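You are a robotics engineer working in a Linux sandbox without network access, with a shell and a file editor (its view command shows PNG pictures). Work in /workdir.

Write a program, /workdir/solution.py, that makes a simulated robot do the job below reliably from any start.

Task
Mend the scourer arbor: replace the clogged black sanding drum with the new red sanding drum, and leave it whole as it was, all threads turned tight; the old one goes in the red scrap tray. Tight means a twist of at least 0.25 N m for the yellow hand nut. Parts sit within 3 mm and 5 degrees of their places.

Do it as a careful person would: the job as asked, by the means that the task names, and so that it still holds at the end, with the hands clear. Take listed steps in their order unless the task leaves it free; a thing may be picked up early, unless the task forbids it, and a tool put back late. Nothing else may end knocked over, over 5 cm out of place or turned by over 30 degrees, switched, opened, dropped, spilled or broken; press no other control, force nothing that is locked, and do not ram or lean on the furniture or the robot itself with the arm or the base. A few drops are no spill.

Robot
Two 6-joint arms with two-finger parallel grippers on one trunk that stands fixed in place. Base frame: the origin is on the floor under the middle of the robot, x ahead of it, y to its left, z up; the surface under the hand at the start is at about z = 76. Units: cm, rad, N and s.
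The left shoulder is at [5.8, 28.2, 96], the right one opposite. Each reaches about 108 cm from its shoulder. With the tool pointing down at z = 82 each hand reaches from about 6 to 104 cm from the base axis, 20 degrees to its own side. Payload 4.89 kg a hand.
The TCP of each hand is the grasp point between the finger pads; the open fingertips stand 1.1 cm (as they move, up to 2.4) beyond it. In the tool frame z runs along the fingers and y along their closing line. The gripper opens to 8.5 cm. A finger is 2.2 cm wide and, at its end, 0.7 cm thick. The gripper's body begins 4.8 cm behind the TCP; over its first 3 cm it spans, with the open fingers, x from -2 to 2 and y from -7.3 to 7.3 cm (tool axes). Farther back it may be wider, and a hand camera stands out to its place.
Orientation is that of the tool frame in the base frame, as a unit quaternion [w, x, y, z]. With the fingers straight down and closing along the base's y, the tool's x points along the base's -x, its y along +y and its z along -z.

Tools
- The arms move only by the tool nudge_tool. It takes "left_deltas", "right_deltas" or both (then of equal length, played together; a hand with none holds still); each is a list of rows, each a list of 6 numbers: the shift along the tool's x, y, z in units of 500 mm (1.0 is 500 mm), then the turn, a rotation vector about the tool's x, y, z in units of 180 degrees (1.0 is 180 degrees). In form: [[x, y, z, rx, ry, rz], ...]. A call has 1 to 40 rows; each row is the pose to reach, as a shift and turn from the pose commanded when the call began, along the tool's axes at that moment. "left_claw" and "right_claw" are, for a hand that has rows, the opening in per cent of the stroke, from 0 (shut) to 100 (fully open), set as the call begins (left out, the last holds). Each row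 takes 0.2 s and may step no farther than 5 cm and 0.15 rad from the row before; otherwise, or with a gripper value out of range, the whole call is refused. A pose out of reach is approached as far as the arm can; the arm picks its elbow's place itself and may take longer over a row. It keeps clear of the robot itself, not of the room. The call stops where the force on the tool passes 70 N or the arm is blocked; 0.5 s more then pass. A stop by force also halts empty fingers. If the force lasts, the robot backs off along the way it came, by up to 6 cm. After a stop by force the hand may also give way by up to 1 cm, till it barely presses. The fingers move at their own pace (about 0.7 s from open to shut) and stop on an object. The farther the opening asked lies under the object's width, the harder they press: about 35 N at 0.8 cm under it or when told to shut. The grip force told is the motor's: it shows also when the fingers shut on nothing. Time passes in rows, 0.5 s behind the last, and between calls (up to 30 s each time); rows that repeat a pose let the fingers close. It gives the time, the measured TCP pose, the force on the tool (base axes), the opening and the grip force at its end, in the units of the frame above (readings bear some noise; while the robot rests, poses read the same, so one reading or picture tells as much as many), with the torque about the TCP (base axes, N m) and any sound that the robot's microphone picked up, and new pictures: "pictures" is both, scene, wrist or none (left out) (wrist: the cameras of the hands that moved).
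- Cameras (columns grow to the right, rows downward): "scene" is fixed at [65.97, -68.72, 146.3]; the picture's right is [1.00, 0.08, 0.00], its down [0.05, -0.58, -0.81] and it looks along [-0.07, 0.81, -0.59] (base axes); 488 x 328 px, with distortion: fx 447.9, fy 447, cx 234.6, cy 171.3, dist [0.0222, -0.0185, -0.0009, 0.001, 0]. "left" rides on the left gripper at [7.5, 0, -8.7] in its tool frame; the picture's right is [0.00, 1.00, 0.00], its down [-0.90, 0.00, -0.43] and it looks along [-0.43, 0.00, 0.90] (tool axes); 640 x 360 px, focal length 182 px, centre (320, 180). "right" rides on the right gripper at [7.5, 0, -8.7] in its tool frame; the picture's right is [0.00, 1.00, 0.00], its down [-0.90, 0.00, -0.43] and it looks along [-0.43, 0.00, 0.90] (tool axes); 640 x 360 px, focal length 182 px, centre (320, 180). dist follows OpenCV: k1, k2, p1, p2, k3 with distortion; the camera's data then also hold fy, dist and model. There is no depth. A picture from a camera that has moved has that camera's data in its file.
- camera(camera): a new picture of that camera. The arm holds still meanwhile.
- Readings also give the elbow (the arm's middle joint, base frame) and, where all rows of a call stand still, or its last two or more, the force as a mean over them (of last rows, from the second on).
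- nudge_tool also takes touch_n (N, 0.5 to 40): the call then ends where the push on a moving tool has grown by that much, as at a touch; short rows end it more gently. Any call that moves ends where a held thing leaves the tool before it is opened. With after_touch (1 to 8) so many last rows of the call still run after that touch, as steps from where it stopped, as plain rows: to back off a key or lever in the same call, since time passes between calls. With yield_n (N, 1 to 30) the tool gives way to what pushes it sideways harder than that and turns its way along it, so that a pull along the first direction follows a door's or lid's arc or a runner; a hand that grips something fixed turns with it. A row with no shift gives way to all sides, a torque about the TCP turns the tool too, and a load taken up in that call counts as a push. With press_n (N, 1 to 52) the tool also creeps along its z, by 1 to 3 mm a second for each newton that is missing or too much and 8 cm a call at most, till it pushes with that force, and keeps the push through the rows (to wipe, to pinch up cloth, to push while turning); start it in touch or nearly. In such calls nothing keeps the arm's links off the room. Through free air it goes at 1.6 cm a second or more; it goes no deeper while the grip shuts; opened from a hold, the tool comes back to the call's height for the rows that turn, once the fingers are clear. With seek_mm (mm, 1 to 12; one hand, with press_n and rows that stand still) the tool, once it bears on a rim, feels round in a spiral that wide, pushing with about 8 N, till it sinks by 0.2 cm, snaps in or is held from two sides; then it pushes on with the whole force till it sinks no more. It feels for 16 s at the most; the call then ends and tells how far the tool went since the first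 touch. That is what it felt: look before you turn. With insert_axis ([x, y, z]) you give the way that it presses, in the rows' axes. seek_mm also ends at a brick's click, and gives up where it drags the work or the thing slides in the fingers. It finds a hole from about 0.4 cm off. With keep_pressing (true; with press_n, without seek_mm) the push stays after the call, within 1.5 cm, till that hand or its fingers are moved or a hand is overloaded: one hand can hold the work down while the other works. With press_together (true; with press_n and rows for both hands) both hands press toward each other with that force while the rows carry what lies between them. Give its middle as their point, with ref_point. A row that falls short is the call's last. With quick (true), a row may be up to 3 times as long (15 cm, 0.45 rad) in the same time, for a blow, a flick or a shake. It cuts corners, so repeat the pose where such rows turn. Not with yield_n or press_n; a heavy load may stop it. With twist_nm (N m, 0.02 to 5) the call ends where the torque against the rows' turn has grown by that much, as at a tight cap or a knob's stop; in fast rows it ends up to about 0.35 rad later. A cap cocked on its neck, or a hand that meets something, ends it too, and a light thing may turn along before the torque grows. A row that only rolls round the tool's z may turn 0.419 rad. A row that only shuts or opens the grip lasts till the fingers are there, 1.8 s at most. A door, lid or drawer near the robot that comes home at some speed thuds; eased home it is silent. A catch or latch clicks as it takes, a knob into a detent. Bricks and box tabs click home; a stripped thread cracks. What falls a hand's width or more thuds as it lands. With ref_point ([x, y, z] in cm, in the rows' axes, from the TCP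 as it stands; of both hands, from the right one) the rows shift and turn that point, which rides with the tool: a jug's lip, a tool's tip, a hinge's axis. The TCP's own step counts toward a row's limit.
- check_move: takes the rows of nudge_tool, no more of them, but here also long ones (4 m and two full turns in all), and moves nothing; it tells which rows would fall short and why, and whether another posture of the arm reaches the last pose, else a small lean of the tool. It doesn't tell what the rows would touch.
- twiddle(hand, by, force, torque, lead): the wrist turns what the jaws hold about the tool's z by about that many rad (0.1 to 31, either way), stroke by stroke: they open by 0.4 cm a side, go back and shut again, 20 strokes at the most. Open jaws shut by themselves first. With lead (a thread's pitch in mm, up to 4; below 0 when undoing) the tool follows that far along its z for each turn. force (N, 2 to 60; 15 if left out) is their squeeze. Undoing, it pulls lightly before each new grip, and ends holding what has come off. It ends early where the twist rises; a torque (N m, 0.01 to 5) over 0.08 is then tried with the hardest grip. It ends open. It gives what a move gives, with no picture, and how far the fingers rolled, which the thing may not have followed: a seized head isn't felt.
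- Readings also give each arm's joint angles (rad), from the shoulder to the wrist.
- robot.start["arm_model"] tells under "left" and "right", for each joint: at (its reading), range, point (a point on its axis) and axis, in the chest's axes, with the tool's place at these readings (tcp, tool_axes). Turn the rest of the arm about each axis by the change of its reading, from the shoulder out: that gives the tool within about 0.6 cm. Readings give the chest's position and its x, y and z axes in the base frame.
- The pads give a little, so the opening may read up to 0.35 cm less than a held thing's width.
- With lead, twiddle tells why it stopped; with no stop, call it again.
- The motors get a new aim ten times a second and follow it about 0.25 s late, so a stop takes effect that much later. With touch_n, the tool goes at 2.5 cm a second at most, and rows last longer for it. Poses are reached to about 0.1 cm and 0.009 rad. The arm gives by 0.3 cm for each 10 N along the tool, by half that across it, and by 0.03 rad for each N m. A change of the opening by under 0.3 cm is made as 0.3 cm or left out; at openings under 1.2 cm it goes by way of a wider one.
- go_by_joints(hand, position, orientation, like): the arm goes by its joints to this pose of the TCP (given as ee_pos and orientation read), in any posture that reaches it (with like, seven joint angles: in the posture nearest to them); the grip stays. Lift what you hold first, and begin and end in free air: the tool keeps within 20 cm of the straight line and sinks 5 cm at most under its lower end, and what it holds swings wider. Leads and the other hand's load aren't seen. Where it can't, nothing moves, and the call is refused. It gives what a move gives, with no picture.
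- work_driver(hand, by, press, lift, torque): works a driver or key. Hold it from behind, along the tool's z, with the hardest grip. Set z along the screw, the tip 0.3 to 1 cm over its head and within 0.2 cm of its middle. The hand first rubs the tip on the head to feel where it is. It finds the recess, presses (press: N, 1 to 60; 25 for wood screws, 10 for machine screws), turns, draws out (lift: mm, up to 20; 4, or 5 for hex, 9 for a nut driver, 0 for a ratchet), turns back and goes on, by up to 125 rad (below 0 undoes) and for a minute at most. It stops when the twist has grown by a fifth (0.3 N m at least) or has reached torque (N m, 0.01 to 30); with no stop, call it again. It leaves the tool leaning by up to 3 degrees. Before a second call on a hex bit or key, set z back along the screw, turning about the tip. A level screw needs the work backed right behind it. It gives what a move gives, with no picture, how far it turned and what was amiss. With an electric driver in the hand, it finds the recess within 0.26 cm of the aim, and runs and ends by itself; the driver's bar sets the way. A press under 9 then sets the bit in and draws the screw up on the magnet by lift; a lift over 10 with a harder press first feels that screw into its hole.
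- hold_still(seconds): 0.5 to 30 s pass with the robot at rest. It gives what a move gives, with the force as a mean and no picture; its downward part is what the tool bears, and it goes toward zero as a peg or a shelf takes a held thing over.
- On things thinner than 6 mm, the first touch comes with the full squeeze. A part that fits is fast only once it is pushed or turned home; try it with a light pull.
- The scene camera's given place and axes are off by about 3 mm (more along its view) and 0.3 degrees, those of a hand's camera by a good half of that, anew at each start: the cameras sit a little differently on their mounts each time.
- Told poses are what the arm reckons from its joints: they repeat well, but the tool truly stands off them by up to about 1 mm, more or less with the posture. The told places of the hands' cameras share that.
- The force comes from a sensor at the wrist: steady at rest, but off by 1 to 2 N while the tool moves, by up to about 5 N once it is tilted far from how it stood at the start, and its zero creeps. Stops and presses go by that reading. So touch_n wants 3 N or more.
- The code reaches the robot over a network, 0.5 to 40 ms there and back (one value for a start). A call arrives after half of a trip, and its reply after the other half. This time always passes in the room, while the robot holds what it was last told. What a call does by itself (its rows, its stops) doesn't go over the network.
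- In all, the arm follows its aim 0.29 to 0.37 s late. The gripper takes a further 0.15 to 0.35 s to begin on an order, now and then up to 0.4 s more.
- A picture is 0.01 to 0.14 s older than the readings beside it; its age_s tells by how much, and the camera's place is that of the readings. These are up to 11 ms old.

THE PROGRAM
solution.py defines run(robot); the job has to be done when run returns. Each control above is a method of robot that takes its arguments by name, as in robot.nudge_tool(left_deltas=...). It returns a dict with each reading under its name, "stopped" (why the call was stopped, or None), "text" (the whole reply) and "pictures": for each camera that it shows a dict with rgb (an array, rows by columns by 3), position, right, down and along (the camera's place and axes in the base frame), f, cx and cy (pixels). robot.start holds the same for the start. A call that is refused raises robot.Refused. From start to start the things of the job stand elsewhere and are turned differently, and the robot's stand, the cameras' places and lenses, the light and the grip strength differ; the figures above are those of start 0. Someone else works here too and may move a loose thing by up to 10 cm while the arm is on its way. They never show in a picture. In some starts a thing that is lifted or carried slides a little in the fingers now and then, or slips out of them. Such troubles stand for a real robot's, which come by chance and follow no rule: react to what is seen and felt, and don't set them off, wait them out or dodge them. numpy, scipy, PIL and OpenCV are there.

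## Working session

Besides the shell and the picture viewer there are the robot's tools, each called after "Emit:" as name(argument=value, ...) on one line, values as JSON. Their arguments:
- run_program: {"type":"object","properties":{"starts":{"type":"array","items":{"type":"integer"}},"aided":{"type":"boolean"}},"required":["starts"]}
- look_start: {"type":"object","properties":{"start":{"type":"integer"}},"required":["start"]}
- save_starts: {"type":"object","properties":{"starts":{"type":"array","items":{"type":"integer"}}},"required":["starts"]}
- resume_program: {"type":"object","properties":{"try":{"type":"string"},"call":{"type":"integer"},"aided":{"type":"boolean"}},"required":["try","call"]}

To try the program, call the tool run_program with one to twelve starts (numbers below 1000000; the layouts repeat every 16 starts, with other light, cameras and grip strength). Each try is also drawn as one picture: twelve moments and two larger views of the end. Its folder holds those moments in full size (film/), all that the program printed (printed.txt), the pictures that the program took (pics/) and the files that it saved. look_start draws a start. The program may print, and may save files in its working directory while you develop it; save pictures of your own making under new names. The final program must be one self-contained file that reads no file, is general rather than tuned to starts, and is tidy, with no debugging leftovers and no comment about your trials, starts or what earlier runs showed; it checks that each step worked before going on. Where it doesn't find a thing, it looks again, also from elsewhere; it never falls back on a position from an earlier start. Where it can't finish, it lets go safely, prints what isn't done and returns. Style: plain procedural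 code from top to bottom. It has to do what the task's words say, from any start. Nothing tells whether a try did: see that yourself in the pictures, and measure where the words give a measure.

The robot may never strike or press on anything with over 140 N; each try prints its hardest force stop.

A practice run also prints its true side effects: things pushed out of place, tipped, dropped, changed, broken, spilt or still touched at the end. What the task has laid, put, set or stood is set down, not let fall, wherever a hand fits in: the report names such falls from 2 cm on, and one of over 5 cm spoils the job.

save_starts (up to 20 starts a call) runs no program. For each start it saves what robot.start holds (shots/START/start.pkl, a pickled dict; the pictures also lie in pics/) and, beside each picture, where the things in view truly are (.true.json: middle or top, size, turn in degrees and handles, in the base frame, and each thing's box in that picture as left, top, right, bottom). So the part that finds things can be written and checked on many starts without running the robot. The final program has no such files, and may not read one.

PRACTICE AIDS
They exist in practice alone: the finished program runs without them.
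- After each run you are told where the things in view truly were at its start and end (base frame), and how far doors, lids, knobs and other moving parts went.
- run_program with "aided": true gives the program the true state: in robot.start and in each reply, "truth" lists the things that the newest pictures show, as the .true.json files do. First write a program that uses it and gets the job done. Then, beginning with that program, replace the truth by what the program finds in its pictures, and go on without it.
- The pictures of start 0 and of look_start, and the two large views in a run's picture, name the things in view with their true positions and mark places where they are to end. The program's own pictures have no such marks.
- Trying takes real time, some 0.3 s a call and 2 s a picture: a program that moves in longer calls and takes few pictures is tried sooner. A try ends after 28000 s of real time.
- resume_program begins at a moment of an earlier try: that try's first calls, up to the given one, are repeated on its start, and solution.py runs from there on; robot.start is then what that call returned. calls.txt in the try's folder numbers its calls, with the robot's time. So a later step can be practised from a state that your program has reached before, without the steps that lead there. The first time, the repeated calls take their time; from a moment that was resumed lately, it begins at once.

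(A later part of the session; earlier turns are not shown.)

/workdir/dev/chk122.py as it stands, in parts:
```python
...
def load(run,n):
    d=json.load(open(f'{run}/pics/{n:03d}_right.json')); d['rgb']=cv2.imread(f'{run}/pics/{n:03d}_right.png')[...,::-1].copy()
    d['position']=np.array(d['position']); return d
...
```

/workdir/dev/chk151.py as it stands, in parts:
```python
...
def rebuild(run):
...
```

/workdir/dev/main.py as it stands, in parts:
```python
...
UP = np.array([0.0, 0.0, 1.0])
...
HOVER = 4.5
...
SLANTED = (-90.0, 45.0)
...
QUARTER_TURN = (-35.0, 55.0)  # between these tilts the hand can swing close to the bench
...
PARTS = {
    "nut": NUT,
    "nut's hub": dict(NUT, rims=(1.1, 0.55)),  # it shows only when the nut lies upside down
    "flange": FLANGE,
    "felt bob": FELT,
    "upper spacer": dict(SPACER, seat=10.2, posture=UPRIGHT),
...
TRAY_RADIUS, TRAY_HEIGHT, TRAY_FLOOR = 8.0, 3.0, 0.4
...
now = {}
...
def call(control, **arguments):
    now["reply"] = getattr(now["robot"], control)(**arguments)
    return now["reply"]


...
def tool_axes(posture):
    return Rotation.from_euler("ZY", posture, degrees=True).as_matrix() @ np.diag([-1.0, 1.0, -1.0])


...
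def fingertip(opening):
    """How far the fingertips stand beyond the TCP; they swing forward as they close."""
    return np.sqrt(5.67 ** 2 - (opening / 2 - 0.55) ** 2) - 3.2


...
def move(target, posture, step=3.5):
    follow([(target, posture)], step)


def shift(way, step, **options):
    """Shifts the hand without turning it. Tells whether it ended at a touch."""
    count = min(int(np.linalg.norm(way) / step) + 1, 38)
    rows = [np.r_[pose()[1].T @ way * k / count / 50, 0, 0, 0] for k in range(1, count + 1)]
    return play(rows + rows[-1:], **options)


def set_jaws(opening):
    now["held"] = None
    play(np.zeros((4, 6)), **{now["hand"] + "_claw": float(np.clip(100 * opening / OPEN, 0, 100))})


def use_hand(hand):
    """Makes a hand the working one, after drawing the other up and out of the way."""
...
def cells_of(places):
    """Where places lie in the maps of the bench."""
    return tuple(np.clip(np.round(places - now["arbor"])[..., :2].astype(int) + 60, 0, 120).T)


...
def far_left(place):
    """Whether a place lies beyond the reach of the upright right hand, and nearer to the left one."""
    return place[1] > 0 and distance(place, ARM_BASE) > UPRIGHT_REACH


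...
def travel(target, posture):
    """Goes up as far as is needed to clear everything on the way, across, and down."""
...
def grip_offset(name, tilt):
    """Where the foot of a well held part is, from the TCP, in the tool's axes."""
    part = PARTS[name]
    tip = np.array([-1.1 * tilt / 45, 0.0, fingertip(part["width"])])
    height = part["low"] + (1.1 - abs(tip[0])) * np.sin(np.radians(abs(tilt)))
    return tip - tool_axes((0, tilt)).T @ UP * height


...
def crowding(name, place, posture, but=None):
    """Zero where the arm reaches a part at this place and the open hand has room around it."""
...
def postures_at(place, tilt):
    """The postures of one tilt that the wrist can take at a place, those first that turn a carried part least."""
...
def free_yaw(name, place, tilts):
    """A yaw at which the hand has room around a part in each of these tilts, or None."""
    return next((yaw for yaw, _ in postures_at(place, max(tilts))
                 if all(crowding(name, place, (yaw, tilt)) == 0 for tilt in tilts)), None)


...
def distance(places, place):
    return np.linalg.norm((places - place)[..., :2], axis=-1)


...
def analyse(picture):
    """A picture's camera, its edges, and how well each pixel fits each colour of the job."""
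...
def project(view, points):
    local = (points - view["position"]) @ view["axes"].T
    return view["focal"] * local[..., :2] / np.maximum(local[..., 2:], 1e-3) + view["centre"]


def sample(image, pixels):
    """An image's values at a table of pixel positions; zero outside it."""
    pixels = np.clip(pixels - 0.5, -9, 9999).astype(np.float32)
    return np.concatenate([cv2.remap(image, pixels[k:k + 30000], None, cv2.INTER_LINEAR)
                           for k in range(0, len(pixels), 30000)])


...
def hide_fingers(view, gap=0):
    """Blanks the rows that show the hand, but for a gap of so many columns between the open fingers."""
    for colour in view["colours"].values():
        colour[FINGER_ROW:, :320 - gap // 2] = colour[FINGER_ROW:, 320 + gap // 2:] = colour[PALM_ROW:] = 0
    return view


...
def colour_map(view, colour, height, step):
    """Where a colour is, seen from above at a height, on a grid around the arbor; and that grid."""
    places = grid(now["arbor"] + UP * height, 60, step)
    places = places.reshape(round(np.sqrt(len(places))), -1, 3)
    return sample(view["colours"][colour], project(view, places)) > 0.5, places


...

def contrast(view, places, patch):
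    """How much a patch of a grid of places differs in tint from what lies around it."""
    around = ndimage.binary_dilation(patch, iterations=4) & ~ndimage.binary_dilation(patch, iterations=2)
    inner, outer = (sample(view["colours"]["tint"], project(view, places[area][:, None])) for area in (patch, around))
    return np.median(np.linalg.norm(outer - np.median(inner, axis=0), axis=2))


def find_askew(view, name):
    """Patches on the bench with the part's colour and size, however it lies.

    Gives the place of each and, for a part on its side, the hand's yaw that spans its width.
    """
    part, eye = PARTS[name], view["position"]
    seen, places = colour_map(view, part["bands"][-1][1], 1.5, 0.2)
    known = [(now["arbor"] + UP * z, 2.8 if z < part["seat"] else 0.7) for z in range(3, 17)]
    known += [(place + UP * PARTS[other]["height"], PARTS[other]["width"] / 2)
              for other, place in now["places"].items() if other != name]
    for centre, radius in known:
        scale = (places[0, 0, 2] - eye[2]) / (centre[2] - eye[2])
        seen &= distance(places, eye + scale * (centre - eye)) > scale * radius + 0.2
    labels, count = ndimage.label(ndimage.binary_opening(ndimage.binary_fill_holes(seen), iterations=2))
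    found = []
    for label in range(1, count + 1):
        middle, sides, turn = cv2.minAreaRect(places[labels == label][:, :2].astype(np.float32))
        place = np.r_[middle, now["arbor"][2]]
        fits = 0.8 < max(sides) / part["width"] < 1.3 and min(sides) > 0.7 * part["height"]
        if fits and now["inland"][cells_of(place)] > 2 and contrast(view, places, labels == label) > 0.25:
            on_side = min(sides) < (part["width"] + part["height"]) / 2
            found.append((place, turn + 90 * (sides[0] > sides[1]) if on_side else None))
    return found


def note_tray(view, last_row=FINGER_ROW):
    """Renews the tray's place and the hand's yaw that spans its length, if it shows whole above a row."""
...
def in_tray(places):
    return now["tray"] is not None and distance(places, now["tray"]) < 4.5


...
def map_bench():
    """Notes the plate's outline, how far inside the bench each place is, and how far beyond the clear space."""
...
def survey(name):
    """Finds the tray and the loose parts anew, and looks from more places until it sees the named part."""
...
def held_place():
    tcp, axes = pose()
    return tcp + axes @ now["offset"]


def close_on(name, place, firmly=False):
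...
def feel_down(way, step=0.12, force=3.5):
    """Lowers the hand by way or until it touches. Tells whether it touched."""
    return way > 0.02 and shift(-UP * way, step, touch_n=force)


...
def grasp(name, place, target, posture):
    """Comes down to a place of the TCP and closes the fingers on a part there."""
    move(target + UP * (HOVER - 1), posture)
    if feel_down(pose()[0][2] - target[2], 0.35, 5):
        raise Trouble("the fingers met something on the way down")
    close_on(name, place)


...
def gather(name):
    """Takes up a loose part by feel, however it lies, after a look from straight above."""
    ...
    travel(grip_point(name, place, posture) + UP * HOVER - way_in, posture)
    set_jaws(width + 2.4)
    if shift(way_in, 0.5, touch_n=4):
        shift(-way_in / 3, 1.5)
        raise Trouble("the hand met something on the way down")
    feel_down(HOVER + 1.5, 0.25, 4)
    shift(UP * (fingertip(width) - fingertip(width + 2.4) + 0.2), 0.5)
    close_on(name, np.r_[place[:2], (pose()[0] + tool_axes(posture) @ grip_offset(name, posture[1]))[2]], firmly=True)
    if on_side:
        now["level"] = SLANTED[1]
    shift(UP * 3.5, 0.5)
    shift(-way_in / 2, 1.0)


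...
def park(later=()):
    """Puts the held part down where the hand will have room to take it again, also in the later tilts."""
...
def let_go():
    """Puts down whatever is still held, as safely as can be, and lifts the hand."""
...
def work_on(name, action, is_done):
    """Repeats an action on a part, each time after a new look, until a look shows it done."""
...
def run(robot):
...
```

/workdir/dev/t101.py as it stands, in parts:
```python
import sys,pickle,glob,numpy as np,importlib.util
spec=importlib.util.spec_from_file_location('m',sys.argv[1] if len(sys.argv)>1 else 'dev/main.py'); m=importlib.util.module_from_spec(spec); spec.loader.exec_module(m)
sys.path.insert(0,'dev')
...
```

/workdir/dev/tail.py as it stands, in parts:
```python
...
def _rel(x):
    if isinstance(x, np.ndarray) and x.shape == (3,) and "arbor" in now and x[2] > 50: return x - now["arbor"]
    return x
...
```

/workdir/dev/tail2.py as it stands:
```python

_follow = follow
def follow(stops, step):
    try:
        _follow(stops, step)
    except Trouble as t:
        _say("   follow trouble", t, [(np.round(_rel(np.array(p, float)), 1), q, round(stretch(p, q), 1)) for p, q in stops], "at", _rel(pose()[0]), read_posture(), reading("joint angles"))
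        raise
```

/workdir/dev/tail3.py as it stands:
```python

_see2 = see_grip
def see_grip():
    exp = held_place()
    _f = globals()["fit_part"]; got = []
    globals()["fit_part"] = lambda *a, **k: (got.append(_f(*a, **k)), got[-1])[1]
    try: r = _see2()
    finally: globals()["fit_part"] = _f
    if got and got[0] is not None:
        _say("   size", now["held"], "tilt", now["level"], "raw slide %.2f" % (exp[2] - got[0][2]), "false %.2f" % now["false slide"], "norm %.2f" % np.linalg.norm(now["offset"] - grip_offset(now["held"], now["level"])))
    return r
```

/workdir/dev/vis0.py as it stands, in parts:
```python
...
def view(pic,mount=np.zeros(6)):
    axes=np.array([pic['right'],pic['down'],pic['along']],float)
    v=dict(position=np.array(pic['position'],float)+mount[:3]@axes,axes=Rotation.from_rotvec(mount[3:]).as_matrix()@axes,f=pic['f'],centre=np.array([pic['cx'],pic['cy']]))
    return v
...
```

View /workdir/pics/fp.png

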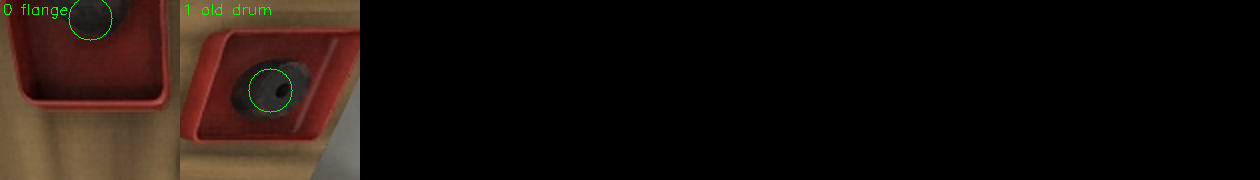

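```bash
cd /workdir && python3 - <<'E'
s=open('dev/main.py').read()
old=s[s.index("def contrast(view, places, patch):"):s.index("def find_askew(view, name):")]
new='''def stands_out(view, places, patch, place):
    """Whether a patch of a grid of places differs from what lies around it as a thing on the bench does."""
    around = ndimage.binary_dilation(patch, iterations=4) & ~ndimage.binary_dilation(patch, iterations=2)
    pixels = [project(view, places[area][:, None]) for area in (patch, around)]
    inner, outer = (sample(view["colours"]["tint"], area) for area in pixels)
    contrast = np.median(np.linalg.norm(outer - np.median(inner, axis=0), axis=2))
    if now["inland"][cells_of(place)] > 2:
        return contrast > 0.25
    # At the tray and behind the mapped bench it has to be vivid and whole, as print and tape can look alike.
    behind = 10 < place[0] - now["arbor"][0] < 28 and sample(view["colours"]["wood"], pixels[1]).mean() > 0.45
    return (behind or distance(place, now["tray"]) < TRAY_RADIUS + 3) and contrast > 0.6 and outer.any(axis=2).all()


'''
s=s.replace(old,new)
s=s.replace('''        if fits and now["inland"][cells_of(place)] > 2 and contrast(view, places, labels == label) > 0.25:
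''','''        if fits and stands_out(view, places, labels == label, place):
''')
open('dev/main.py','w').write(s)
E
grep -n "contrast" dev/main.py; awk 'length>120' dev/main.py
cat > dev/fp_far4.py <<'E'
import sys, pickle, numpy as np, collections
from multiprocessing import Pool
sys.path.insert(0,'dev'); import main as M
from chk122 import load
from chk151 import rebuild
R=pickle.load(open('dev/fp_far.pkl','rb'))
def one(run):
    ns=rebuild(run); M.note_tray(M.hide_fingers(M.analyse(load(run,ns[12])))); out=[]
    for n,name in sorted({(r[1],r[2]) for r in R if r[0]==run and r[6]>0.55}):
        v=M.hide_fingers(M.analyse(load(run,n)),gap=124)
        for p,yaw in M.find_askew(v,name):
            if M.now['inland'][M.cells_of(p)]<=2: out.append((run[5:],n,name,(p-M.now['arbor'])[:2].round(1).tolist(),yaw,bool(M.in_tray(p))))
    return out
if __name__=='__main__':
    with Pool(2) as P: O=sum(P.map(one,sorted({r[0] for r in R})),[])
    print(collections.Counter((o[2],o[4] is not None) for o in O if o[5]))
    for o in O:
        if not o[5]: print(o)
E
timeout 560 python3 dev/fp_far4.py
```

```text
519:    contrast = np.median(np.linalg.norm(outer - np.median(inner, axis=0), axis=2))
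521:        return contrast > 0.25
524:    return (behind or distance(place, now["tray"]) < TRAY_RADIUS + 3) and contrast > 0.6 and outer.any(axis=2).all()
Counter({('old drum', False): 106, ('flange', False): 2})
('041_start141', 205, 'new drum', [12.9, -17.3], None, False)
('042_start150', 228, 'upper spacer', [12.7, -21.3], None, False)
('042_start151', 205, 'new drum', [18.5, 13.3], None, False)
('042_start151', 210, 'new drum', [18.4, 13.7], None, False)
```

```bash
cd /workdir && cat dev/main.py dev/tail.py dev/tail2.py dev/tail3.py > solution.py && python3 -c "import ast;ast.parse(open('solution.py').read())" && cat dev/tr.sh
```

```text
#!/bin/bash
# usage: tr.sh run from to
awk -v a=$2 -v b=$3 '$1>=a && $1<=b' runs/$1/trace.txt | grep -v "find_on_rod" | sed 's/stopped in row [0-9]* (right hand)://; s/the force on the tool changed.*/TOUCH/; s/tray \[[^]]*\] //; s/array//g; s/call nudge_tool//; s/  */ /g' | cut -c1-${4:-220}
```

Emit:
run_program(starts=[151])

```text
start 151: the program ran to its end; ended at 1065 s after 371 calls; force stops 0; side effects: none; picture: runs/043_start151/film.png
truly, at the start (base frame, cm): new red sanding drum middle [47.8, -12.1, 77.5], turned -144.0 degrees; arbor spacer middle [61.0, 4.0, 83.2], turned -90.0 degrees; blue sanding drum middle [61.0, 4.0, 85.0], turned -90.0 degrees; felt bob middle [61.0, 4.0, 88.4], turned -90.0 degrees; arbor flange middle [61.0, 4.0, 89.9], turned -90.0 degrees; yellow hand nut middle [61.0, 4.0, 91.3], turned -90.0 degrees; clogged black sanding drum middle [61.0, 4.0, 81.1], turned -90.0 degrees; red scrap tray top [51.0, 29.0, 76.4], turned -90.0 degrees; red scrap tray middle [51.0, 29.0, 77.5], turned -90.0 degrees; low carton front flap middle [81.2, -21.0, 81.9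], turned to -60.0 degrees (shut 0.0, open 150.0); low carton left flap middle [91.5, -6.5, 91.4], turned to 110.0 degrees (shut 0.0, open 150.0)
truly, at the end (base frame, cm): new red sanding drum middle [61.0, 4.0, 81.1], turned -144.0 degrees; arbor spacer middle [61.0, 4.0, 83.2], turned -135.0 degrees; blue sanding drum middle [61.0, 4.0, 85.0], turned -90.0 degrees; felt bob middle [61.0, 4.0, 88.4], turned -93.0 degrees; arbor flange middle [61.0, 4.0, 89.9], turned -90.0 degrees; yellow hand nut middle [61.0, 4.0, 91.3], turned -64.0 degrees; clogged black sanding drum middle [50.9, 29.5, 77.9], turned -89.0 degrees; red scrap tray top [51.0, 29.0, 76.4], turned -90.0 degrees; low carton left flap middle [91.5, -6.5, 91.4], turned to 110.0 degrees (shut 0.0, open 150.0); low carton front flap middle [81.2, -21.0, 81.9], turned to -60.0 degrees (shut 0.0, open 150.0)
truly, parts that move: low carton front flap turns from 0 (shut) to 150 (open) degrees: -60 at the start, -60 to -60 on the way, -60 at the end; low carton left flap turns from 0 (shut) to 150 (open) degrees: 110 at the start, 110 to 110 on the way, 110 at the end; low carton right flap turns from 0 (shut) to 150 (open) degrees: 176 at the start, 176 to 176 on the way, 176 at the end; low carton back flap turns from 0 (shut) to 150 (open) degrees: 125 at the start, 125 to 125 on the way, 125 at the end
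The lower spacer: the fingers did not close on it. Looking again.
Done: the arbor is whole, its nut bears 0.39 N m, and the old drum is in the tray.
```

```bash
cd /workdir && grep -n "survey\|== scrap" runs/043_start151/trace.txt | cut -c1-250 | sed -n 14,22p; grep -n "look " runs/043_start151/trace.txt | awk '$2>500 && $2<530'; awk '$2>505 && $2<530' runs/043_start151/calls.txt
cat > dev/lay.py <<'E'


# ---- development only: lays parts in awkward places behind the program's back, then lets it recover them
def _lay(name, offset, yaw_to, side):
    part, target = PARTS[name], now["arbor"] + (*offset, 0)
    survey(name)
    place = now["places"][name].copy()
    if side:
        yaw = free_yaw(name, place, QUARTER_TURN)
        if yaw is None:
            gather(name); park(QUARTER_TURN); survey(name); place = now["places"][name].copy()
            yaw = free_yaw(name, place, QUARTER_TURN)
        begin, end = (yaw, -35.0), (yaw, 55.0)
        mid = np.array([0, 0, fingertip(part["width"]) - 0.8])
        t = place + UP * (part["height"] / 2 + 0.3) - tool_axes(begin) @ mid
        travel(t + UP * HOVER, begin); set_jaws(part["width"] + 2); grasp(name, place, t, begin); shift(UP * 4, 0.5)
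        move(place + UP * (part["width"] / 2 + 2.5) - tool_axes(end) @ mid, end, 1.0)
        feel_down(3.5); set_jaws(part["width"] + 2); shift(UP * HOVER, 1.5)
    else:
        yaw = free_yaw(name, place, [0.0])
    if far_left(target): use_hand("left")
    up = UP * (part["width"] / 2 if side else 1.4 + fingertip(part["width"]) - 1.1)
    yaw = min(postures_at(place, 0.0), key=lambda p: 50 * (abs((p[0] - yaw + 90) % 180 - 90) > 1) + crowding(name, place, p))[0]
    travel(place + up + UP * HOVER, (yaw, 0.0)); set_jaws(part["width"] + 2.6)
    grasp(name, place, place + up, (yaw, 0.0)); shift(UP * 4, 0.5)
    end = min(postures_at(target, 0.0), key=lambda p: 50 * abs((p[0] - yaw_to + 90) % 180 - 90) + crowding(name, target, p))
    travel(target + up + UP * 14, end); feel_down(12.5, 0.5) or feel_down(3)
    at = _rel(held_place()); set_jaws(part["width"] + 1); shift(UP * 16, 1.5)
    now["scrapped"] = now["scrapped"] and name != "old drum"
    print("laid", name, at, end, "t", now["reply"]["t"], flush=True)

def run(robot):
    array = np.array; float32 = np.float32
    now.clear(); now.update(_STATE(array, float32), robot=robot, reply=robot.start, shunned=[], hand="right")
    call("hold_still", seconds=0.5)
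    map_bench()
    for name, offset, yaw_to, side in _PLAN:
        try:
            now["tried"] = []
            _lay(name, offset, yaw_to, side)
        except (Trouble, Failed) as e:
            print("laying", name, e); let_go(); continue
        try:
            work_on(name, take_off, is_off)
            print("recovered", name, _rel(now["places"][name]), "t", now["reply"]["t"], flush=True)
        except Failed as e:
            print("FAILED", name, e)
E
cat > dev/mklay.py <<'E'
import sys,pickle,numpy as np
saved=pickle.load(open(sys.argv[1],'rb'))['now']
keep={k:saved[k] for k in ('wood','mount','rod','places','tried','tray','tray yaw','held','fitted','scrapped','twist','arbor')}
np.set_printoptions(precision=6)
print(f"\n_STATE = lambda array, float32: {keep!r}\n_PLAN = {sys.argv[2]}\n")
E
```

```text
179:   467 survey old drum rod [0.   0.   3.55] tray [-10.    25.37   0.  ] {'new drum': (-13.1, -15.9), 'nut': (-2.0, -15.0), 'flange': (4.0, 14.0), 'felt bob': (-11.0, 9.7), 'upper spacer': (-12.6, -5.9), 'blue drum': (4.0, -21.9), 'lower spacer': 
187:   490 == scrap ()
200:   510 survey old drum rod None tray [-10.    25.37   0.  ] {'new drum': (-13.1, -15.9), 'nut': (-2.0, -15.0), 'flange': (4.0, 14.0), 'felt bob': (-11.0, 9.7), 'upper spacer': (-12.6, -5.9), 'blue drum': (4.0, -21.9), 'lower spacer': (-16.1, 3.0)
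202:   512 survey new drum rod None tray [-9.88 25.37  0.  ] {'new drum': (-13.1, -15.9), 'nut': (-2.0, -15.0), 'flange': (4.0, 14.0), 'felt bob': (-11.0, 9.7), 'upper spacer': (-12.6, -5.9), 'blue drum': (4.0, -21.9), 'lower spacer': (-15.7, 3.0), '
238:   561 survey new drum rod [0.   0.   3.85] tray [-10.    25.37   0.  ] {'nut': (-2.0, -15.0), 'flange': (4.0, 14.0), 'felt bob': (-11.0, 9.7), 'upper spacer': (-12.6, -5.9), 'blue drum': (4.0, -21.9), 'lower spacer': (-16.1, 3.0), 'old drum': (-
240:   562 survey lower spacer rod None tray [-9.88 25.37  0.  ] {'nut': (-2.0, -15.0), 'flange': (4.0, 14.0), 'felt bob': (-11.0, 9.7), 'upper spacer': (-13.0, -5.9), 'blue drum': (4.0, -21.9), 'lower spacer': (-16.1, 3.0), 'old drum': (-10.1, 25.0)
254:   588 survey lower spacer rod None tray [-10.    25.37   0.  ] {'nut': (-2.0, -15.0), 'flange': (4.0, 14.0), 'felt bob': (-11.0, 9.7), 'upper spacer': (-12.6, -5.9), 'blue drum': (4.0, -21.9), 'lower spacer': (-16.9, -4.7), 'old drum': (-10.1, 2
276:   627 survey lower spacer rod None tray [-10.    25.37   0.  ] {'nut': (-2.0, -15.0), 'flange': (4.0, 14.0), 'felt bob': (-11.0, 9.7), 'upper spacer': (-13.0, -6.3), 'blue drum': (4.0, -21.9), 'old drum': (-10.1, 25.0), 'lower spacer': (-12.0, -
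313:   670 survey lower spacer rod [0.  0.  6.3] tray [-10.    25.37   0.  ] {'nut': (-2.0, -15.0), 'flange': (4.0, 14.0), 'felt bob': (-10.6, 10.1), 'upper spacer': (-13.0, -6.3), 'blue drum': (4.0, -21.9), 'old drum': (-10.1, 25.0)} 
199:   510    look 35
201:   512    look 36
206:   518    look 37
211:   525    look 38
213:   527    look 39
159 508.5 s nudge_tool
160 510.4 s nudge_tool
161 510.4 s camera
162 511.5 s nudge_tool
163 511.6 s camera
164 516.3 s nudge_tool
165 518.2 s nudge_tool
166 518.2 s camera
167 519.3 s nudge_tool
168 522.4 s nudge_tool
169 524.9 s nudge_tool
170 525.0 s camera
171 526.8 s nudge_tool
172 526.8 s camera
```

```bash
cd /workdir && (cat dev/main.py dev/tail.py dev/tail2.py dev/tail3.py dev/lay.py; python3 dev/mklay.py runs/043_start151/p036.pkl '[("new drum",(17,13),27,1),("blue drum",(14.5,-20),0,1),("old drum",(-10,25),0,1),("flange",(17.5,12),27,0),("blue drum",(21,3),27,1),("old drum",(14,19),27,1)]') > solution.py && python3 -c "import ast;ast.parse(open('solution.py').read())"
```

```text
(no output)
```

Emit:
resume_program(try="043_start151", call=163, aided=true)

```text
start 151: the program ran to its end; ended at 1122 s after 264 calls; force stops 0; side effects: none; picture: runs/044_start151/film.png
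truly, at the start (base frame, cm): new red sanding drum middle [47.8, -12.1, 77.5], turned -144.0 degrees; arbor spacer middle [61.0, 4.0, 83.2], turned -90.0 degrees; blue sanding drum middle [61.0, 4.0, 85.0], turned -90.0 degrees; felt bob middle [61.0, 4.0, 88.4], turned -90.0 degrees; arbor flange middle [61.0, 4.0, 89.9], turned -90.0 degrees; yellow hand nut middle [61.0, 4.0, 91.3], turned -90.0 degrees; clogged black sanding drum middle [61.0, 4.0, 81.1], turned -90.0 degrees; red scrap tray top [51.0, 29.0, 76.4], turned -90.0 degrees; red scrap tray middle [51.0, 29.0, 77.5], turned -90.0 degrees; low carton front flap middle [81.2, -21.0, 81.9], turned to -60.0 degrees (shut 0.0, open 150.0); low carton left flap middle [91.5, -6.5, 91.4], turned to 110.0 degrees (shut 0.0, open 150.0)
truly, at the end (base frame, cm): 
truly, parts that move: low carton front flap turns from 0 (shut) to 150 (open) degrees: -60 at the start, -60 to -60 on the way, -60 at the end; low carton left flap turns from 0 (shut) to 150 (open) degrees: 110 at the start, 110 to 110 on the way, 110 at the end; low carton right flap turns from 0 (shut) to 150 (open) degrees: 176 at the start, 176 to 176 on the way, 176 at the end; low carton back flap turns from 0 (shut) to 150 (open) degrees: 125 at the start, 125 to 125 on the way, 125 at the end
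laying new drum the fingers did not close on it
laying blue drum the fingers did not close on it
laid old drum [-10.01  25.08   0.4 ] (0.0, 0.0) t 783.6
The old drum: it did not come to rest on the tray's floor. Looking again.
recovered old drum [-10.    23.95   0.4 ] t 915.5
laid flange [17.55 12.06 -0.  ] (30.0, 0.0) t 955.7
recovered flange [17.35 12.1   0.  ] t 966.9
laying blue drum the fingers did not close on it
laying old drum there is no room to put it down
```

```bash
cd /workdir && bash dev/tr.sh 044_start151 510 600 200 | grep -v "fit_part\|look\|size" | head -40; echo ...; bash dev/tr.sh 044_start151 783 916 200 | grep -v "fit_part\|look\|size" | head -70
```

```text
 515 survey new drum rod None {'new drum': (-13.1, -15.9), 'nut': (-2.0, -15.0), 'flange': (4.0, 14.0), 'felt bob': (-11.0, 9.7), 'upper spacer': (-13.0, -5.9), 'blue drum': (4.0, -21.9), 'lower space
 515 == gather (new drum)
 518 find_askew (view new drum) -> (([-13.1 -16.1 0. ] None))
 522 ['right_claw'] [-13.09 -16.17 7.84] F [0.25, 0.11, 0.28] Tz 0.02 w 8.02 g 0.1 
 530 ['touch_n'] [-13.06 -16.13 1.3 ] F [-0.4, 0.5, 2.1] Tz 0.03 w 8.02 g 0.2 TOUCH
 530 feel_down (6.00 0.25 4) -> True
 534 ['right_claw'] [-13.05 -16.11 2.28] F [-0.29, 0.18, 2.12] Tz 0.0 w 5.13 g 17.8 
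 537 parking_spot (new drum {0.0, -35.0, 45.0, 55.0}) -> ([-11. -1. 0.] -90.00)
 537 == set_down ([-11. -1. 0.] (-90.00 0.00) 1.60 0.90)
 542 grip True off-nominal [-0.08 0.01 -0.1 ] at [-11.13 -1.02 4.51] [(([-11.07, -0.91, 4.62]), 0)]
 546 feel_down (3.71 0.40) -> False
 548 ['touch_n'] [-11.01 -1.04 2.3 ] F [0.6, 0.6, 0.5] Tz 0.0 w 5.13 g 17.1 TOUCH
 548 feel_down (2.50) -> True
 550 ['right_claw'] [-11.01 -1.04 2.3 ] F [0.22, 0.28, 0.38] Tz 0.02 w 7.21 g 0.0 
 558 ['right_claw'] [-3.97 -9.95 32.02] F [0.06, 0.65, -0.01] Tz 0.01 w 8.53 g 0.2 
 558 survey new drum rod None {'nut': (-2.0, -15.0), 'flange': (4.0, 14.0), 'felt bob': (-11.0, 9.7), 'upper spacer': (-13.0, -6.3), 'blue drum': (4.0, -21.9), 'lower spacer': (-16.1, 3.0), 'old drum'
 564 ['right_claw'] [-11.11 -0.23 7.3 ] F [-0.12, -0.61, 1.18] Tz -0.02 w 7.62 g 0.1 
 568 feel_down (3.49 0.35 5) -> False
 570 ['right_claw'] [-11.08 -0.32 2.81] F [-0.13, -0.9, 1.53] Tz -0.04 w 5.13 g 0.0 
 572 ['right_claw'] [-11.08 -0.32 2.81] F [-0.23, -0.87, 1.32] Tz -0.05 w 5.13 g 0.0 
 574 ['right_claw'] [-11.08 -0.32 2.81] F [-0.26, -0.75, 1.23] Tz -0.02 w 7.11 g 0.0 
 574 == let_go ()
 584 ['right_claw'] [ -3.98 -10.05 31.98] F [0.39, 0.78, -0.03] Tz 0.01 w 8.53 g 0.2 
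 584 survey blue drum rod None {'nut': (-2.0, -15.0), 'flange': (4.0, 14.0), 'felt bob': (-11.0, 9.7), 'upper spacer': (-13.0, -5.9), 'blue drum': (4.0, -21.9), 'lower spacer': (-16.1, 3.0), 'old drum
 584 == gather (blue drum)
 587 find_askew (view blue drum) -> (([ 4.05 -21.95 0. ] None))
 592 ['right_claw'] [ 4.02 -21.94 7.9 ] F [0.31, 0.37, 0.25] Tz 0.01 w 7.41 g 0.0 
 599 ['touch_n'] [ 4.01 -21.94 1.53] F [0.3, 0.7, 1.1] Tz 0.03 w 7.41 g 0.0 TOUCH
 599 feel_down (6.00 0.25 4) -> True
...
 792 ['right_claw'] [ -4.02 -10. 31.97] F [0.5, 0.72, -0.38] Tz 0.02 w 8.53 g 0.1 
 803 find_askew (view old drum) -> (([-9.9 26.7 0. ] 0.00))
 803 find_askew (view old drum) -> (([-9.9 25.6 0. ] 180.00))
 803 find_askew (view old drum) -> ()
 803 find_askew (view old drum) -> (([-10.3 26.2 0. ] 180.00))
 803 find_askew (view old drum) -> (([-9.5 26.3 0. ] 0.00))
 803 survey old drum rod None {'nut': (-2.0, -15.0), 'flange': (4.0, 14.0), 'felt bob': (-11.0, 9.7), 'upper spacer': (-12.6, -5.9), 'lower spacer': (-16.1, 3.0), 'new drum': (-10.6, 2.0), 'old drum':
 803 == take_off (old drum)
 803 == gather (old drum)
 807 find_askew (view old drum) -> (([-9.89 24.93 0. ] 7.13))
 813 ['right_claw'] [-10.46 24.95 8.07] F [-0.48, 0.97, -0.93] Tz -0.06 w 8.02 g 0.1 
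 820 ['touch_n'] [-10.07 25. 2.06] F [-0.3, 1.2, 0.1] Tz -0.06 w 8.02 g 0.6 TOUCH
 820 feel_down (6.00 0.25 4) -> True
 823 ['right_claw'] [-10.08 25.01 3. ] F [-0.47, 1.03, -0.05] Tz -0.05 w 5.03 g 16.1 
 827 == scrap ()
 831 == set_down ([-9.75 25.12 0.4 ] (-90.00 45.00) 0.80 1.20)
 834 grip False off-nominal [-0. 1.79 1.44] at [-9.77 25.16 4.87] [(([-9.77, 22.59, 4.42]), 168)]
 837 ['touch_n'] [-9.81 22.76 2.69] F [0.6, 2.7, -0.9] Tz 0.13 w 5.0 g 15.4 TOUCH
 837 feel_down (3.67 0.40) -> True
 838 == let_go ()
 840 parking_spot (old drum {45.0}) -> ([ 4. -22. 0.] -90.00)
 840 == set_down ([ 4. -22. 0.] (-90.00 45.00) 1.60 0.90)
 848 grip False off-nominal [-0. 1.79 1.43] at [ 3.99 -22.03 4.48] [(([ 3.93, -24.51, 4.02]), 167)]
 851 ['touch_n'] [ 4.07 -24.44 2.28] F [0.3, 2.1, -1.2] Tz 0.13 w 5.0 g 15.4 TOUCH
 851 feel_down (3.68 0.40) -> True
 853 parking_spot (old drum {45.0}) -> ([ -8. -22. 0.] -90.00)
 853 == set_down ([ -8. -22. 0.] (-90.00 45.00) 1.60 2.00)
 856 grip False off-nominal [-0. 1.8 1.43] at [ -7.98 -22.05 4.52] [(([ -7.97, -24.61, 4.02]), 167)]
 858 ['touch_n'] [ -7.99 -24.46 2.28] F [0.7, 2.4, -1.0] Tz 0.17 w 5.0 g 15.2 TOUCH
 858 feel_down (3.72 0.40) -> True
 861 ['right_claw'] [ -7.99 -24.46 2.28] F [0.3, 2.26, -1.92] Tz 0.16 w 7.24 g 0.2 
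 870 ['right_claw'] [ -4.04 -10.04 31.98] F [0.16, 0.49, -0.09] Tz 0.0 w 8.53 g 0.0 
 870 survey old drum rod None {'nut': (-2.0, -15.0), 'flange': (4.0, 14.0), 'felt bob': (-10.6, 10.1), 'upper spacer': (-12.6, -5.9), 'lower spacer': (-16.1, 3.0), 'new drum': (-10.6, 2.0), 'old drum'
 870 == take_off (old drum)
 870 == gather (old drum)
 874 find_askew (view old drum) -> (([ -7.7 -25. 0. ] None))
 878 ['right_claw'] [ -7.67 -25.07 7.8 ] F [0.09, 0.67, 0.31] Tz 0.02 w 8.02 g 0.0 
 885 ['touch_n'] [ -7.57 -25.07 1.3 ] F [0.3, 0.7, 1.1] Tz 0.02 w 8.02 g 0.2 TOUCH
 885 feel_down (6.00 0.25 4) -> True
 889 ['right_claw'] [ -7.62 -25.06 2.22] F [-0.24, 0.92, 1.53] Tz 0.0 w 5.13 g 17.7 
 893 == scrap ()
 897 == set_down ([-10. 24.25 0.4 ] (-90.00 0.00) 0.80 1.20)
 900 grip True off-nominal [-0.08 0.14 -0.05] at [-10.05 24.35 4.96] [(([-9.97, 24.49, 5.02]), 180)]
 903 feel_down (3.76 0.40) -> False
 906 ['touch_n'] [-9.93 24.16 2.67] F [0.1, 0.7, 0.7] Tz 0.02 w 5.13 g 17.9 TOUCH
 906 feel_down (2.50) -> True
 907 ['right_claw'] [-9.93 24.16 2.68] F [0.13, 0.71, 0.29] Tz 0.02 w 6.39 g 0.0 
 916 ['right_claw'] [-3.98 -9.94 31.96] F [0.29, 1.34, -0.16] Tz -0.01 w 8.53 g 0.2 
 916 survey old drum rod None {'nut': (-2.0, -15.0), 'flange': (4.0, 14.0), 'felt bob': (-11.0, 9.7), 'upper spacer': (-12.6, -5.9), 'lower spacer': (-16.1, 3.0), 'new drum': (-10.6, 2.0), 'old drum':
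```

View /workdir/runs/044_start151/film.png

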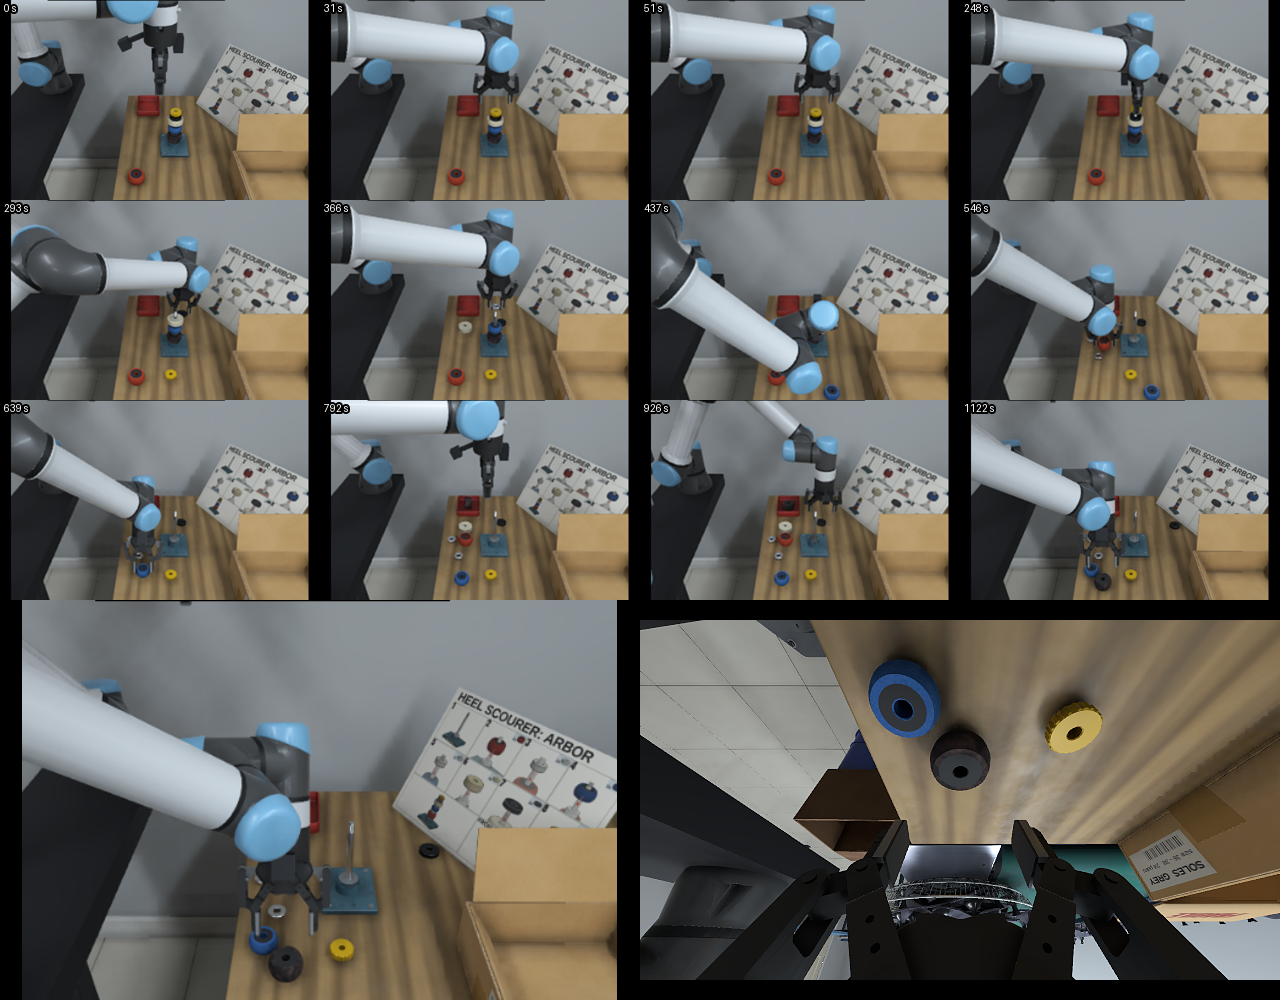

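```bash
cd /workdir && grep "^ *[0-9]* survey" runs/044_start151/trace.txt | sed "s/tray \[[^]]*\] //; s/array//g; s/  */ /g" | python3 -c "
import sys,re
for l in sys.stdin:
    m=re.match(r' ?(\d+) survey (.*?) rod',l); n=m.group(2)
    print(m.group(1),n,re.findall(r\"'(new drum|blue drum)': (\(.*?\))\",l),l[l.index('}')+1:].strip()[:70])
"; bash dev/tr.sh 044_start151 620 650 160 | grep -v "fit_part\|look\|size\|survey"
```

```text
515 new drum [('new drum', '(-13.1, -15.9)'), ('blue drum', '(4.0, -21.9)')] [(([-13.17, -16.01, 0.02]), 0)]
558 new drum [('blue drum', '(4.0, -21.9)'), ('new drum', '(-11.1, -1.0)')] [(([-10.97, -0.91, 0.02]), 0)]
584 blue drum [('blue drum', '(4.0, -21.9)'), ('new drum', '(-10.6, 2.0)')] [(([ 4.03, -21.81, 0.02]), 0)]
626 blue drum [('new drum', '(-10.6, 2.0)'), ('blue drum', '(-11.1, -13.2)')] [(([-11.07, -13.01, 0.02]), 0)]
678 old drum [('new drum', '(-10.6, 2.0)')] [(([-10.07, 25.59, 0.42]), 0)]
724 old drum [('new drum', '(-10.6, 2.0)')] [(([-15.17, -10.01, 0.02]), 0)]
803 old drum [('new drum', '(-10.6, 2.0)')] [(([-10.07, 25.09, 1.62]), 99)]
870 old drum [('new drum', '(-10.6, 2.0)')] 
916 old drum [('new drum', '(-10.6, 2.0)')] [(([-9.97, 24.39, 0.42]), 180)]
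917 flange [('new drum', '(-10.6, 2.0)')] [(([ 4.03, 13.99, 0.02]), 0)]
967 flange [('new drum', '(-10.6, 2.0)')] [(([17.63, 12.09, 0.02]), 0)]
969 blue drum [('new drum', '(-10.6, 2.0)'), ('blue drum', '(-11.3, -16.2)')] [(([-11.37, -16.31, 0.02]), 180)]
1012 blue drum [('new drum', '(-10.6, 2.0)'), ('blue drum', '(-15.0, -9.9)')] [(([-14.97, -9.81, 0.02]), 180)]
1077 old drum [('new drum', '(-10.6, 2.0)')] [(([-9.97, 24.39, 0.42]), 180)]
 626 ['right_claw'] [-4.07 -9.99 31.98] F [0.3, 0.57, -0.28] Tz -0.01 w 8.53 g 0.0 
 633 ['right_claw'] [-11.11 -12.36 7.12] F [-0.2, -0.45, 1.23] Tz 0.0 w 7.04 g 0.0 
 637 feel_down (3.49 0.35 5) -> False
 639 ['right_claw'] [-11.13 -12.41 2.62] F [-0.21, -0.3, 1.39] Tz 0.0 w 4.76 g 8.0 
```

```bash
cd /workdir && python3 - <<'E'
s=open('dev/main.py').read()
old='''    if on_side:
        now["level"] = SLANTED[1]
'''
new='''    if on_side:  # set down aslant, it tips onto its face
        now["level"], now["offset"] = SLANTED[1], grip_offset(name, SLANTED[1])
'''
assert old in s
open('dev/main.py','w').write(s.replace(old,new))
s=open('dev/lay.py').read()
a=s.index("def _lay("); b=s.index("def run(robot)")
s=s[:a]+'''def _lay(name, offset, yaw_to, side):
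    global far_left, LEAN
    part, target = PARTS[name], now["arbor"] + (*offset, 0)
    survey(name)
    for _ in range(2):
        place = now["places"][name].copy()
        yaw = free_yaw(name, place, QUARTER_TURN)
        if yaw is None:
            gather(name); park(QUARTER_TURN); survey(name); place = now["places"][name].copy()
            yaw = free_yaw(name, place, QUARTER_TURN)
        begin, end = (yaw, -35.0), (yaw, 55.0)
        mid = np.array([0, 0, fingertip(part["width"]) - 1.0])
        t = place + UP * (part["height"] / 2 + 0.3) - tool_axes(begin) @ mid
        travel(t + UP * HOVER, begin); set_jaws(part["width"] + 2); feel_down(HOVER, 0.35, 5); close_on(name, place, True); shift(UP * 4, 0.5)
        move(place + UP * (part["width"] / 2 + 2.5) - tool_axes(end) @ mid, end, 1.0)
        feel_down(3.5); set_jaws(part["width"] + 2); shift(UP * HOVER, 1.5)
        now["places"][name] = place
        survey(name)
        if now["askew"]: break
    keep, left = (far_left, LEAN), far_left(target)
    far_left, LEAN = (lambda p: left), 0.0
    try: gather(name)
    finally: far_left, LEAN = keep
    now["offset"] = np.array([0, 0, fingertip(part["width"])])
    end = min(postures_at(target, 0.0), key=lambda p: 50 * abs((p[0] - yaw_to + 90) % 180 - 90) + crowding(name, target, p))
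    travel(target + UP * 16, end); feel_down(12.5, 0.5) or feel_down(3)
    at = _rel(held_place()); set_jaws(part["width"] + 1); shift(UP * 16, 1.5)
    now["scrapped"] = now["scrapped"] and name != "old drum"
    print("laid", name, at, end, "t", now["reply"]["t"], flush=True)

'''+s[b:]
open('dev/lay.py','w').write(s)
E
(cat dev/main.py dev/tail.py dev/tail2.py dev/tail3.py dev/lay.py; python3 dev/mklay.py runs/043_start151/p036.pkl '[("new drum",(17,13),27,1),("blue drum",(14.5,-20),0,1),("old drum",(14,19),27,1),("new drum",(21,3),27,1),("old drum",(-10,25),90,1)]') > solution.py && python3 -c "import ast;ast.parse(open('solution.py').read())"
```

```text
(no output)
```

Emit:
resume_program(try="043_start151", call=163, aided=true)

```text
start 151: the program crashed; ended at 1155 s after 277 calls; force stops 0; side effects: none; picture: runs/045_start151/film.png
truly, at the start (base frame, cm): new red sanding drum middle [47.8, -12.1, 77.5], turned -144.0 degrees; arbor spacer middle [61.0, 4.0, 83.2], turned -90.0 degrees; blue sanding drum middle [61.0, 4.0, 85.0], turned -90.0 degrees; felt bob middle [61.0, 4.0, 88.4], turned -90.0 degrees; arbor flange middle [61.0, 4.0, 89.9], turned -90.0 degrees; yellow hand nut middle [61.0, 4.0, 91.3], turned -90.0 degrees; clogged black sanding drum middle [61.0, 4.0, 81.1], turned -90.0 degrees; red scrap tray top [51.0, 29.0, 76.4], turned -90.0 degrees; red scrap tray middle [51.0, 29.0, 77.5], turned -90.0 degrees; low carton front flap middle [81.2, -21.0, 81.9], turned to -60.0 degrees (shut 0.0, open 150.0); low carton left flap middle [91.5, -6.5, 91.4], turned to 110.0 degrees (shut 0.0, open 150.0)
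truly, at the end (base frame, cm): new red sanding drum middle [82.3, 7.1, 78.7], turned 122.0 degrees; arbor spacer middle [44.9, 6.9, 76.6], turned -86.0 degrees; blue sanding drum middle [52.0, -18.0, 77.2], turned 72.0 degrees; arbor spacer middle [48.0, -2.0, 76.6], turned -90.0 degrees; felt bob middle [50.0, 14.0, 77.0], turned -90.0 degrees; arbor flange middle [65.0, 17.9, 76.5], turned -90.0 degrees; yellow hand nut middle [59.0, -11.1, 76.9], turned -16.0 degrees; clogged black sanding drum middle [45.0, -11.3, 77.5], turned 15.0 degrees; red scrap tray top [51.0, 28.9, 76.4], turned -90.0 degrees; low carton left flap middle [91.5, -6.5, 91.4], turned to 110.0 degrees (shut 0.0, open 150.0); low carton front flap middle [81.2, -21.0, 81.9], turned to -60.0 degrees (shut 0.0, open 150.0)
truly, parts that move: low carton front flap turns from 0 (shut) to 150 (open) degrees: -60 at the start, -60 to -60 on the way, -60 at the end; low carton left flap turns from 0 (shut) to 150 (open) degrees: 110 at the start, 110 to 110 on the way, 110 at the end; low carton right flap turns from 0 (shut) to 150 (open) degrees: 176 at the start, 176 to 176 on the way, 176 at the end; low carton back flap turns from 0 (shut) to 150 (open) degrees: 125 at the start, 125 to 125 on the way, 125 at the end
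laying new drum the fingers did not close on it
laying blue drum there is no room to put it down
laid old drum [14.1  18.96  0.22] (30.0, 0.0) t 848.6
recovered old drum [-9.55 25.26  0.4 ] t 937.9
laid new drum [21.    2.94  0.24] (30.0, 0.0) t 1079.1
FAILED new drum the new drum was not found
Traceback (most recent call last):
  File "solution.py", line 1240, in run
    _lay(name, offset, yaw_to, side)
    ~~~~^^^^^^^^^^^^^^^^^^^^^^^^^^^^
  File "solution.py", line 1215, in _lay
    travel(t + UP * HOVER, begin); set_jaws(part["width"] + 2); feel_down(HOVER, 0.35, 5); close_on(name, place, True); shift(UP * 4, 0.5)
    ~~~~~~^^^^^^^^^^^^^^^^^^^^^^^
  File "solution.py", line 264, in travel
    across = np.linspace(np.r_[start[:2], begin], np.r_[target[:2], posture], 25)
TypeError: unsupported operand type(s) for -: 'NoneType' and 'float'
```

```bash
cd /workdir && bash dev/tr.sh 045_start151 848 938 170 | grep -v "fit_part\|size\|survey\|feel_down" | head -40; echo; bash dev/tr.sh 045_start151 1079 1105 170 | grep -v "fit_part\|size\|survey" | head -20
cat > dev/chk45.py <<'E'
import sys, pickle, numpy as np, cv2
sys.path.insert(0,'dev'); import main as M
np.set_printoptions(precision=2, suppress=True, linewidth=200)
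run=sys.argv[1]; name=sys.argv[2]; rel=np.r_[eval(sys.argv[3]),0]; ims=[]; part=M.PARTS[name]; nd=M.ndimage
for n in map(int,sys.argv[4:]):
    d=pickle.load(open(f'runs/{run}/p{n:03d}.pkl','rb')); M.now.clear(); M.now.update(d['now']); T=M.now['arbor']+rel
    v=M.hide_fingers(M.analyse(d),gap=124)
    seen,places=M.colour_map(v,part['bands'][-1][1],1.5,0.2); wood=M.colour_map(v,'wood',1.5,0.2)[0]
    labels,count=nd.label(nd.binary_opening(nd.binary_fill_holes(seen),iterations=2))
    print(n,[((p-M.now['arbor'])[:2],y) for p,y in M.find_askew(v,name)])
    for l in range(1,count+1):
        patch=labels==l; mid,sides,turn=cv2.minAreaRect(places[patch][:,:2].astype(np.float32)); p=np.r_[mid,75.9]
        if M.distance(p,T)<6:
            around=nd.binary_dilation(patch,iterations=4)&~nd.binary_dilation(patch,iterations=2)
            print('    ',(p-M.now['arbor'])[:2],np.array(sides),'wood %.2f'%wood[around].mean(),M.stands_out(v,places,patch,p))
    im=d['rgb']; q=M.project(v,T+M.UP*2.8).astype(int); x0,y0=np.clip(q-(50,50),0,(540,260))
    c=cv2.resize(im[y0:y0+100,x0:x0+100],None,fx=2.5,fy=2.5,interpolation=cv2.INTER_CUBIC)
    m=cv2.resize((v['colours'][part['bands'][-1][1]][y0:y0+100,x0:x0+100]*255).astype(np.uint8),None,fx=2.5,fy=2.5)
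    ims.append(np.vstack([c,np.dstack([m]*3)]))
cv2.imwrite('pics/s45.png',np.hstack(ims)[...,::-1])
E
L=$(bash dev/tr.sh 045_start151 1079 1105 | awk '$2=="look"{print $3}' | head -5); python3 dev/chk45.py 045_start151 "new drum" 21,3 $L
```

```text
 849 == use_hand right
 857 look 23
 859 look 24
 863 look 25
 863 == take_off (old drum)
 863 == gather (old drum)
 870 look 26
 870 find_askew (view old drum) -> ()
 870 == use_hand left
 882 ['left_claw'] [ 6.49 15.57 23.37] F [-1.12, 0.33, -1.0] Tz -0.01 w 8.02 g 0.0 
 896 ['touch_n'] [13.8 17.41 1.66] F [-1.4, 1.3, 1.3] Tz -0.02 w 8.02 g 0.1 stopped in row 26 (left hand): TOUCH
 900 ['left_claw'] [13.76 17.38 2.61] F [-0.9, 1.28, 1.69] Tz -0.01 w 5.03 g 15.7 
 905 == scrap ()
 909 look 27
 909 == set_down ([-9.88 25.25 0.4 ] (-15.00 -25.00) 0.80 1.20)
 913 look 28
 913 grip False off-nominal [ 0.18 -0.05 -0.15] at [-9.95 25.24 4.85] [(([-9.57, 25.19, 6.12]), 98)]
 918 ['touch_n'] [-10.36 25.39 3.01] F [0.3, 1.2, 0.4] Tz -0.04 w 5.0 g 16.0 stopped in row 10 (left hand): TOUCH
 920 ['left_claw'] [-10.36 25.39 3.01] F [-0.17, 1.32, 0.37] Tz -0.04 w 6.43 g 0.0 
 922 == use_hand right
 930 look 29
 932 look 30
 935 look 31
 938 look 32

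 1079 == use_hand right
 1089 look 43
 1091 look 44
 1095 look 45
 1098 look 46
 1100 look 47
 1100 find_askew (view new drum) -> ()
 1100 find_askew (view new drum) -> ()
 1100 find_askew (view new drum) -> ()
 1100 find_askew (view new drum) -> (([22.56 3.11 0. ] None))
 1100 find_askew (view new drum) -> ()
 1103 look 48
 1105 look 49
43 []
     [22.7  3.7] [6.51 6.22] wood 0.61 False
44 []
     [22.85  2.85] [4.95 7.64] wood 0.77 True
45 []
46 [(array([22.56,  3.11]), None)]
     [22.56  3.11] [5.49 6.43] wood 0.76 True
47 []
     [23.1  3.4] [8.2 5.6] wood 0.65 True
```

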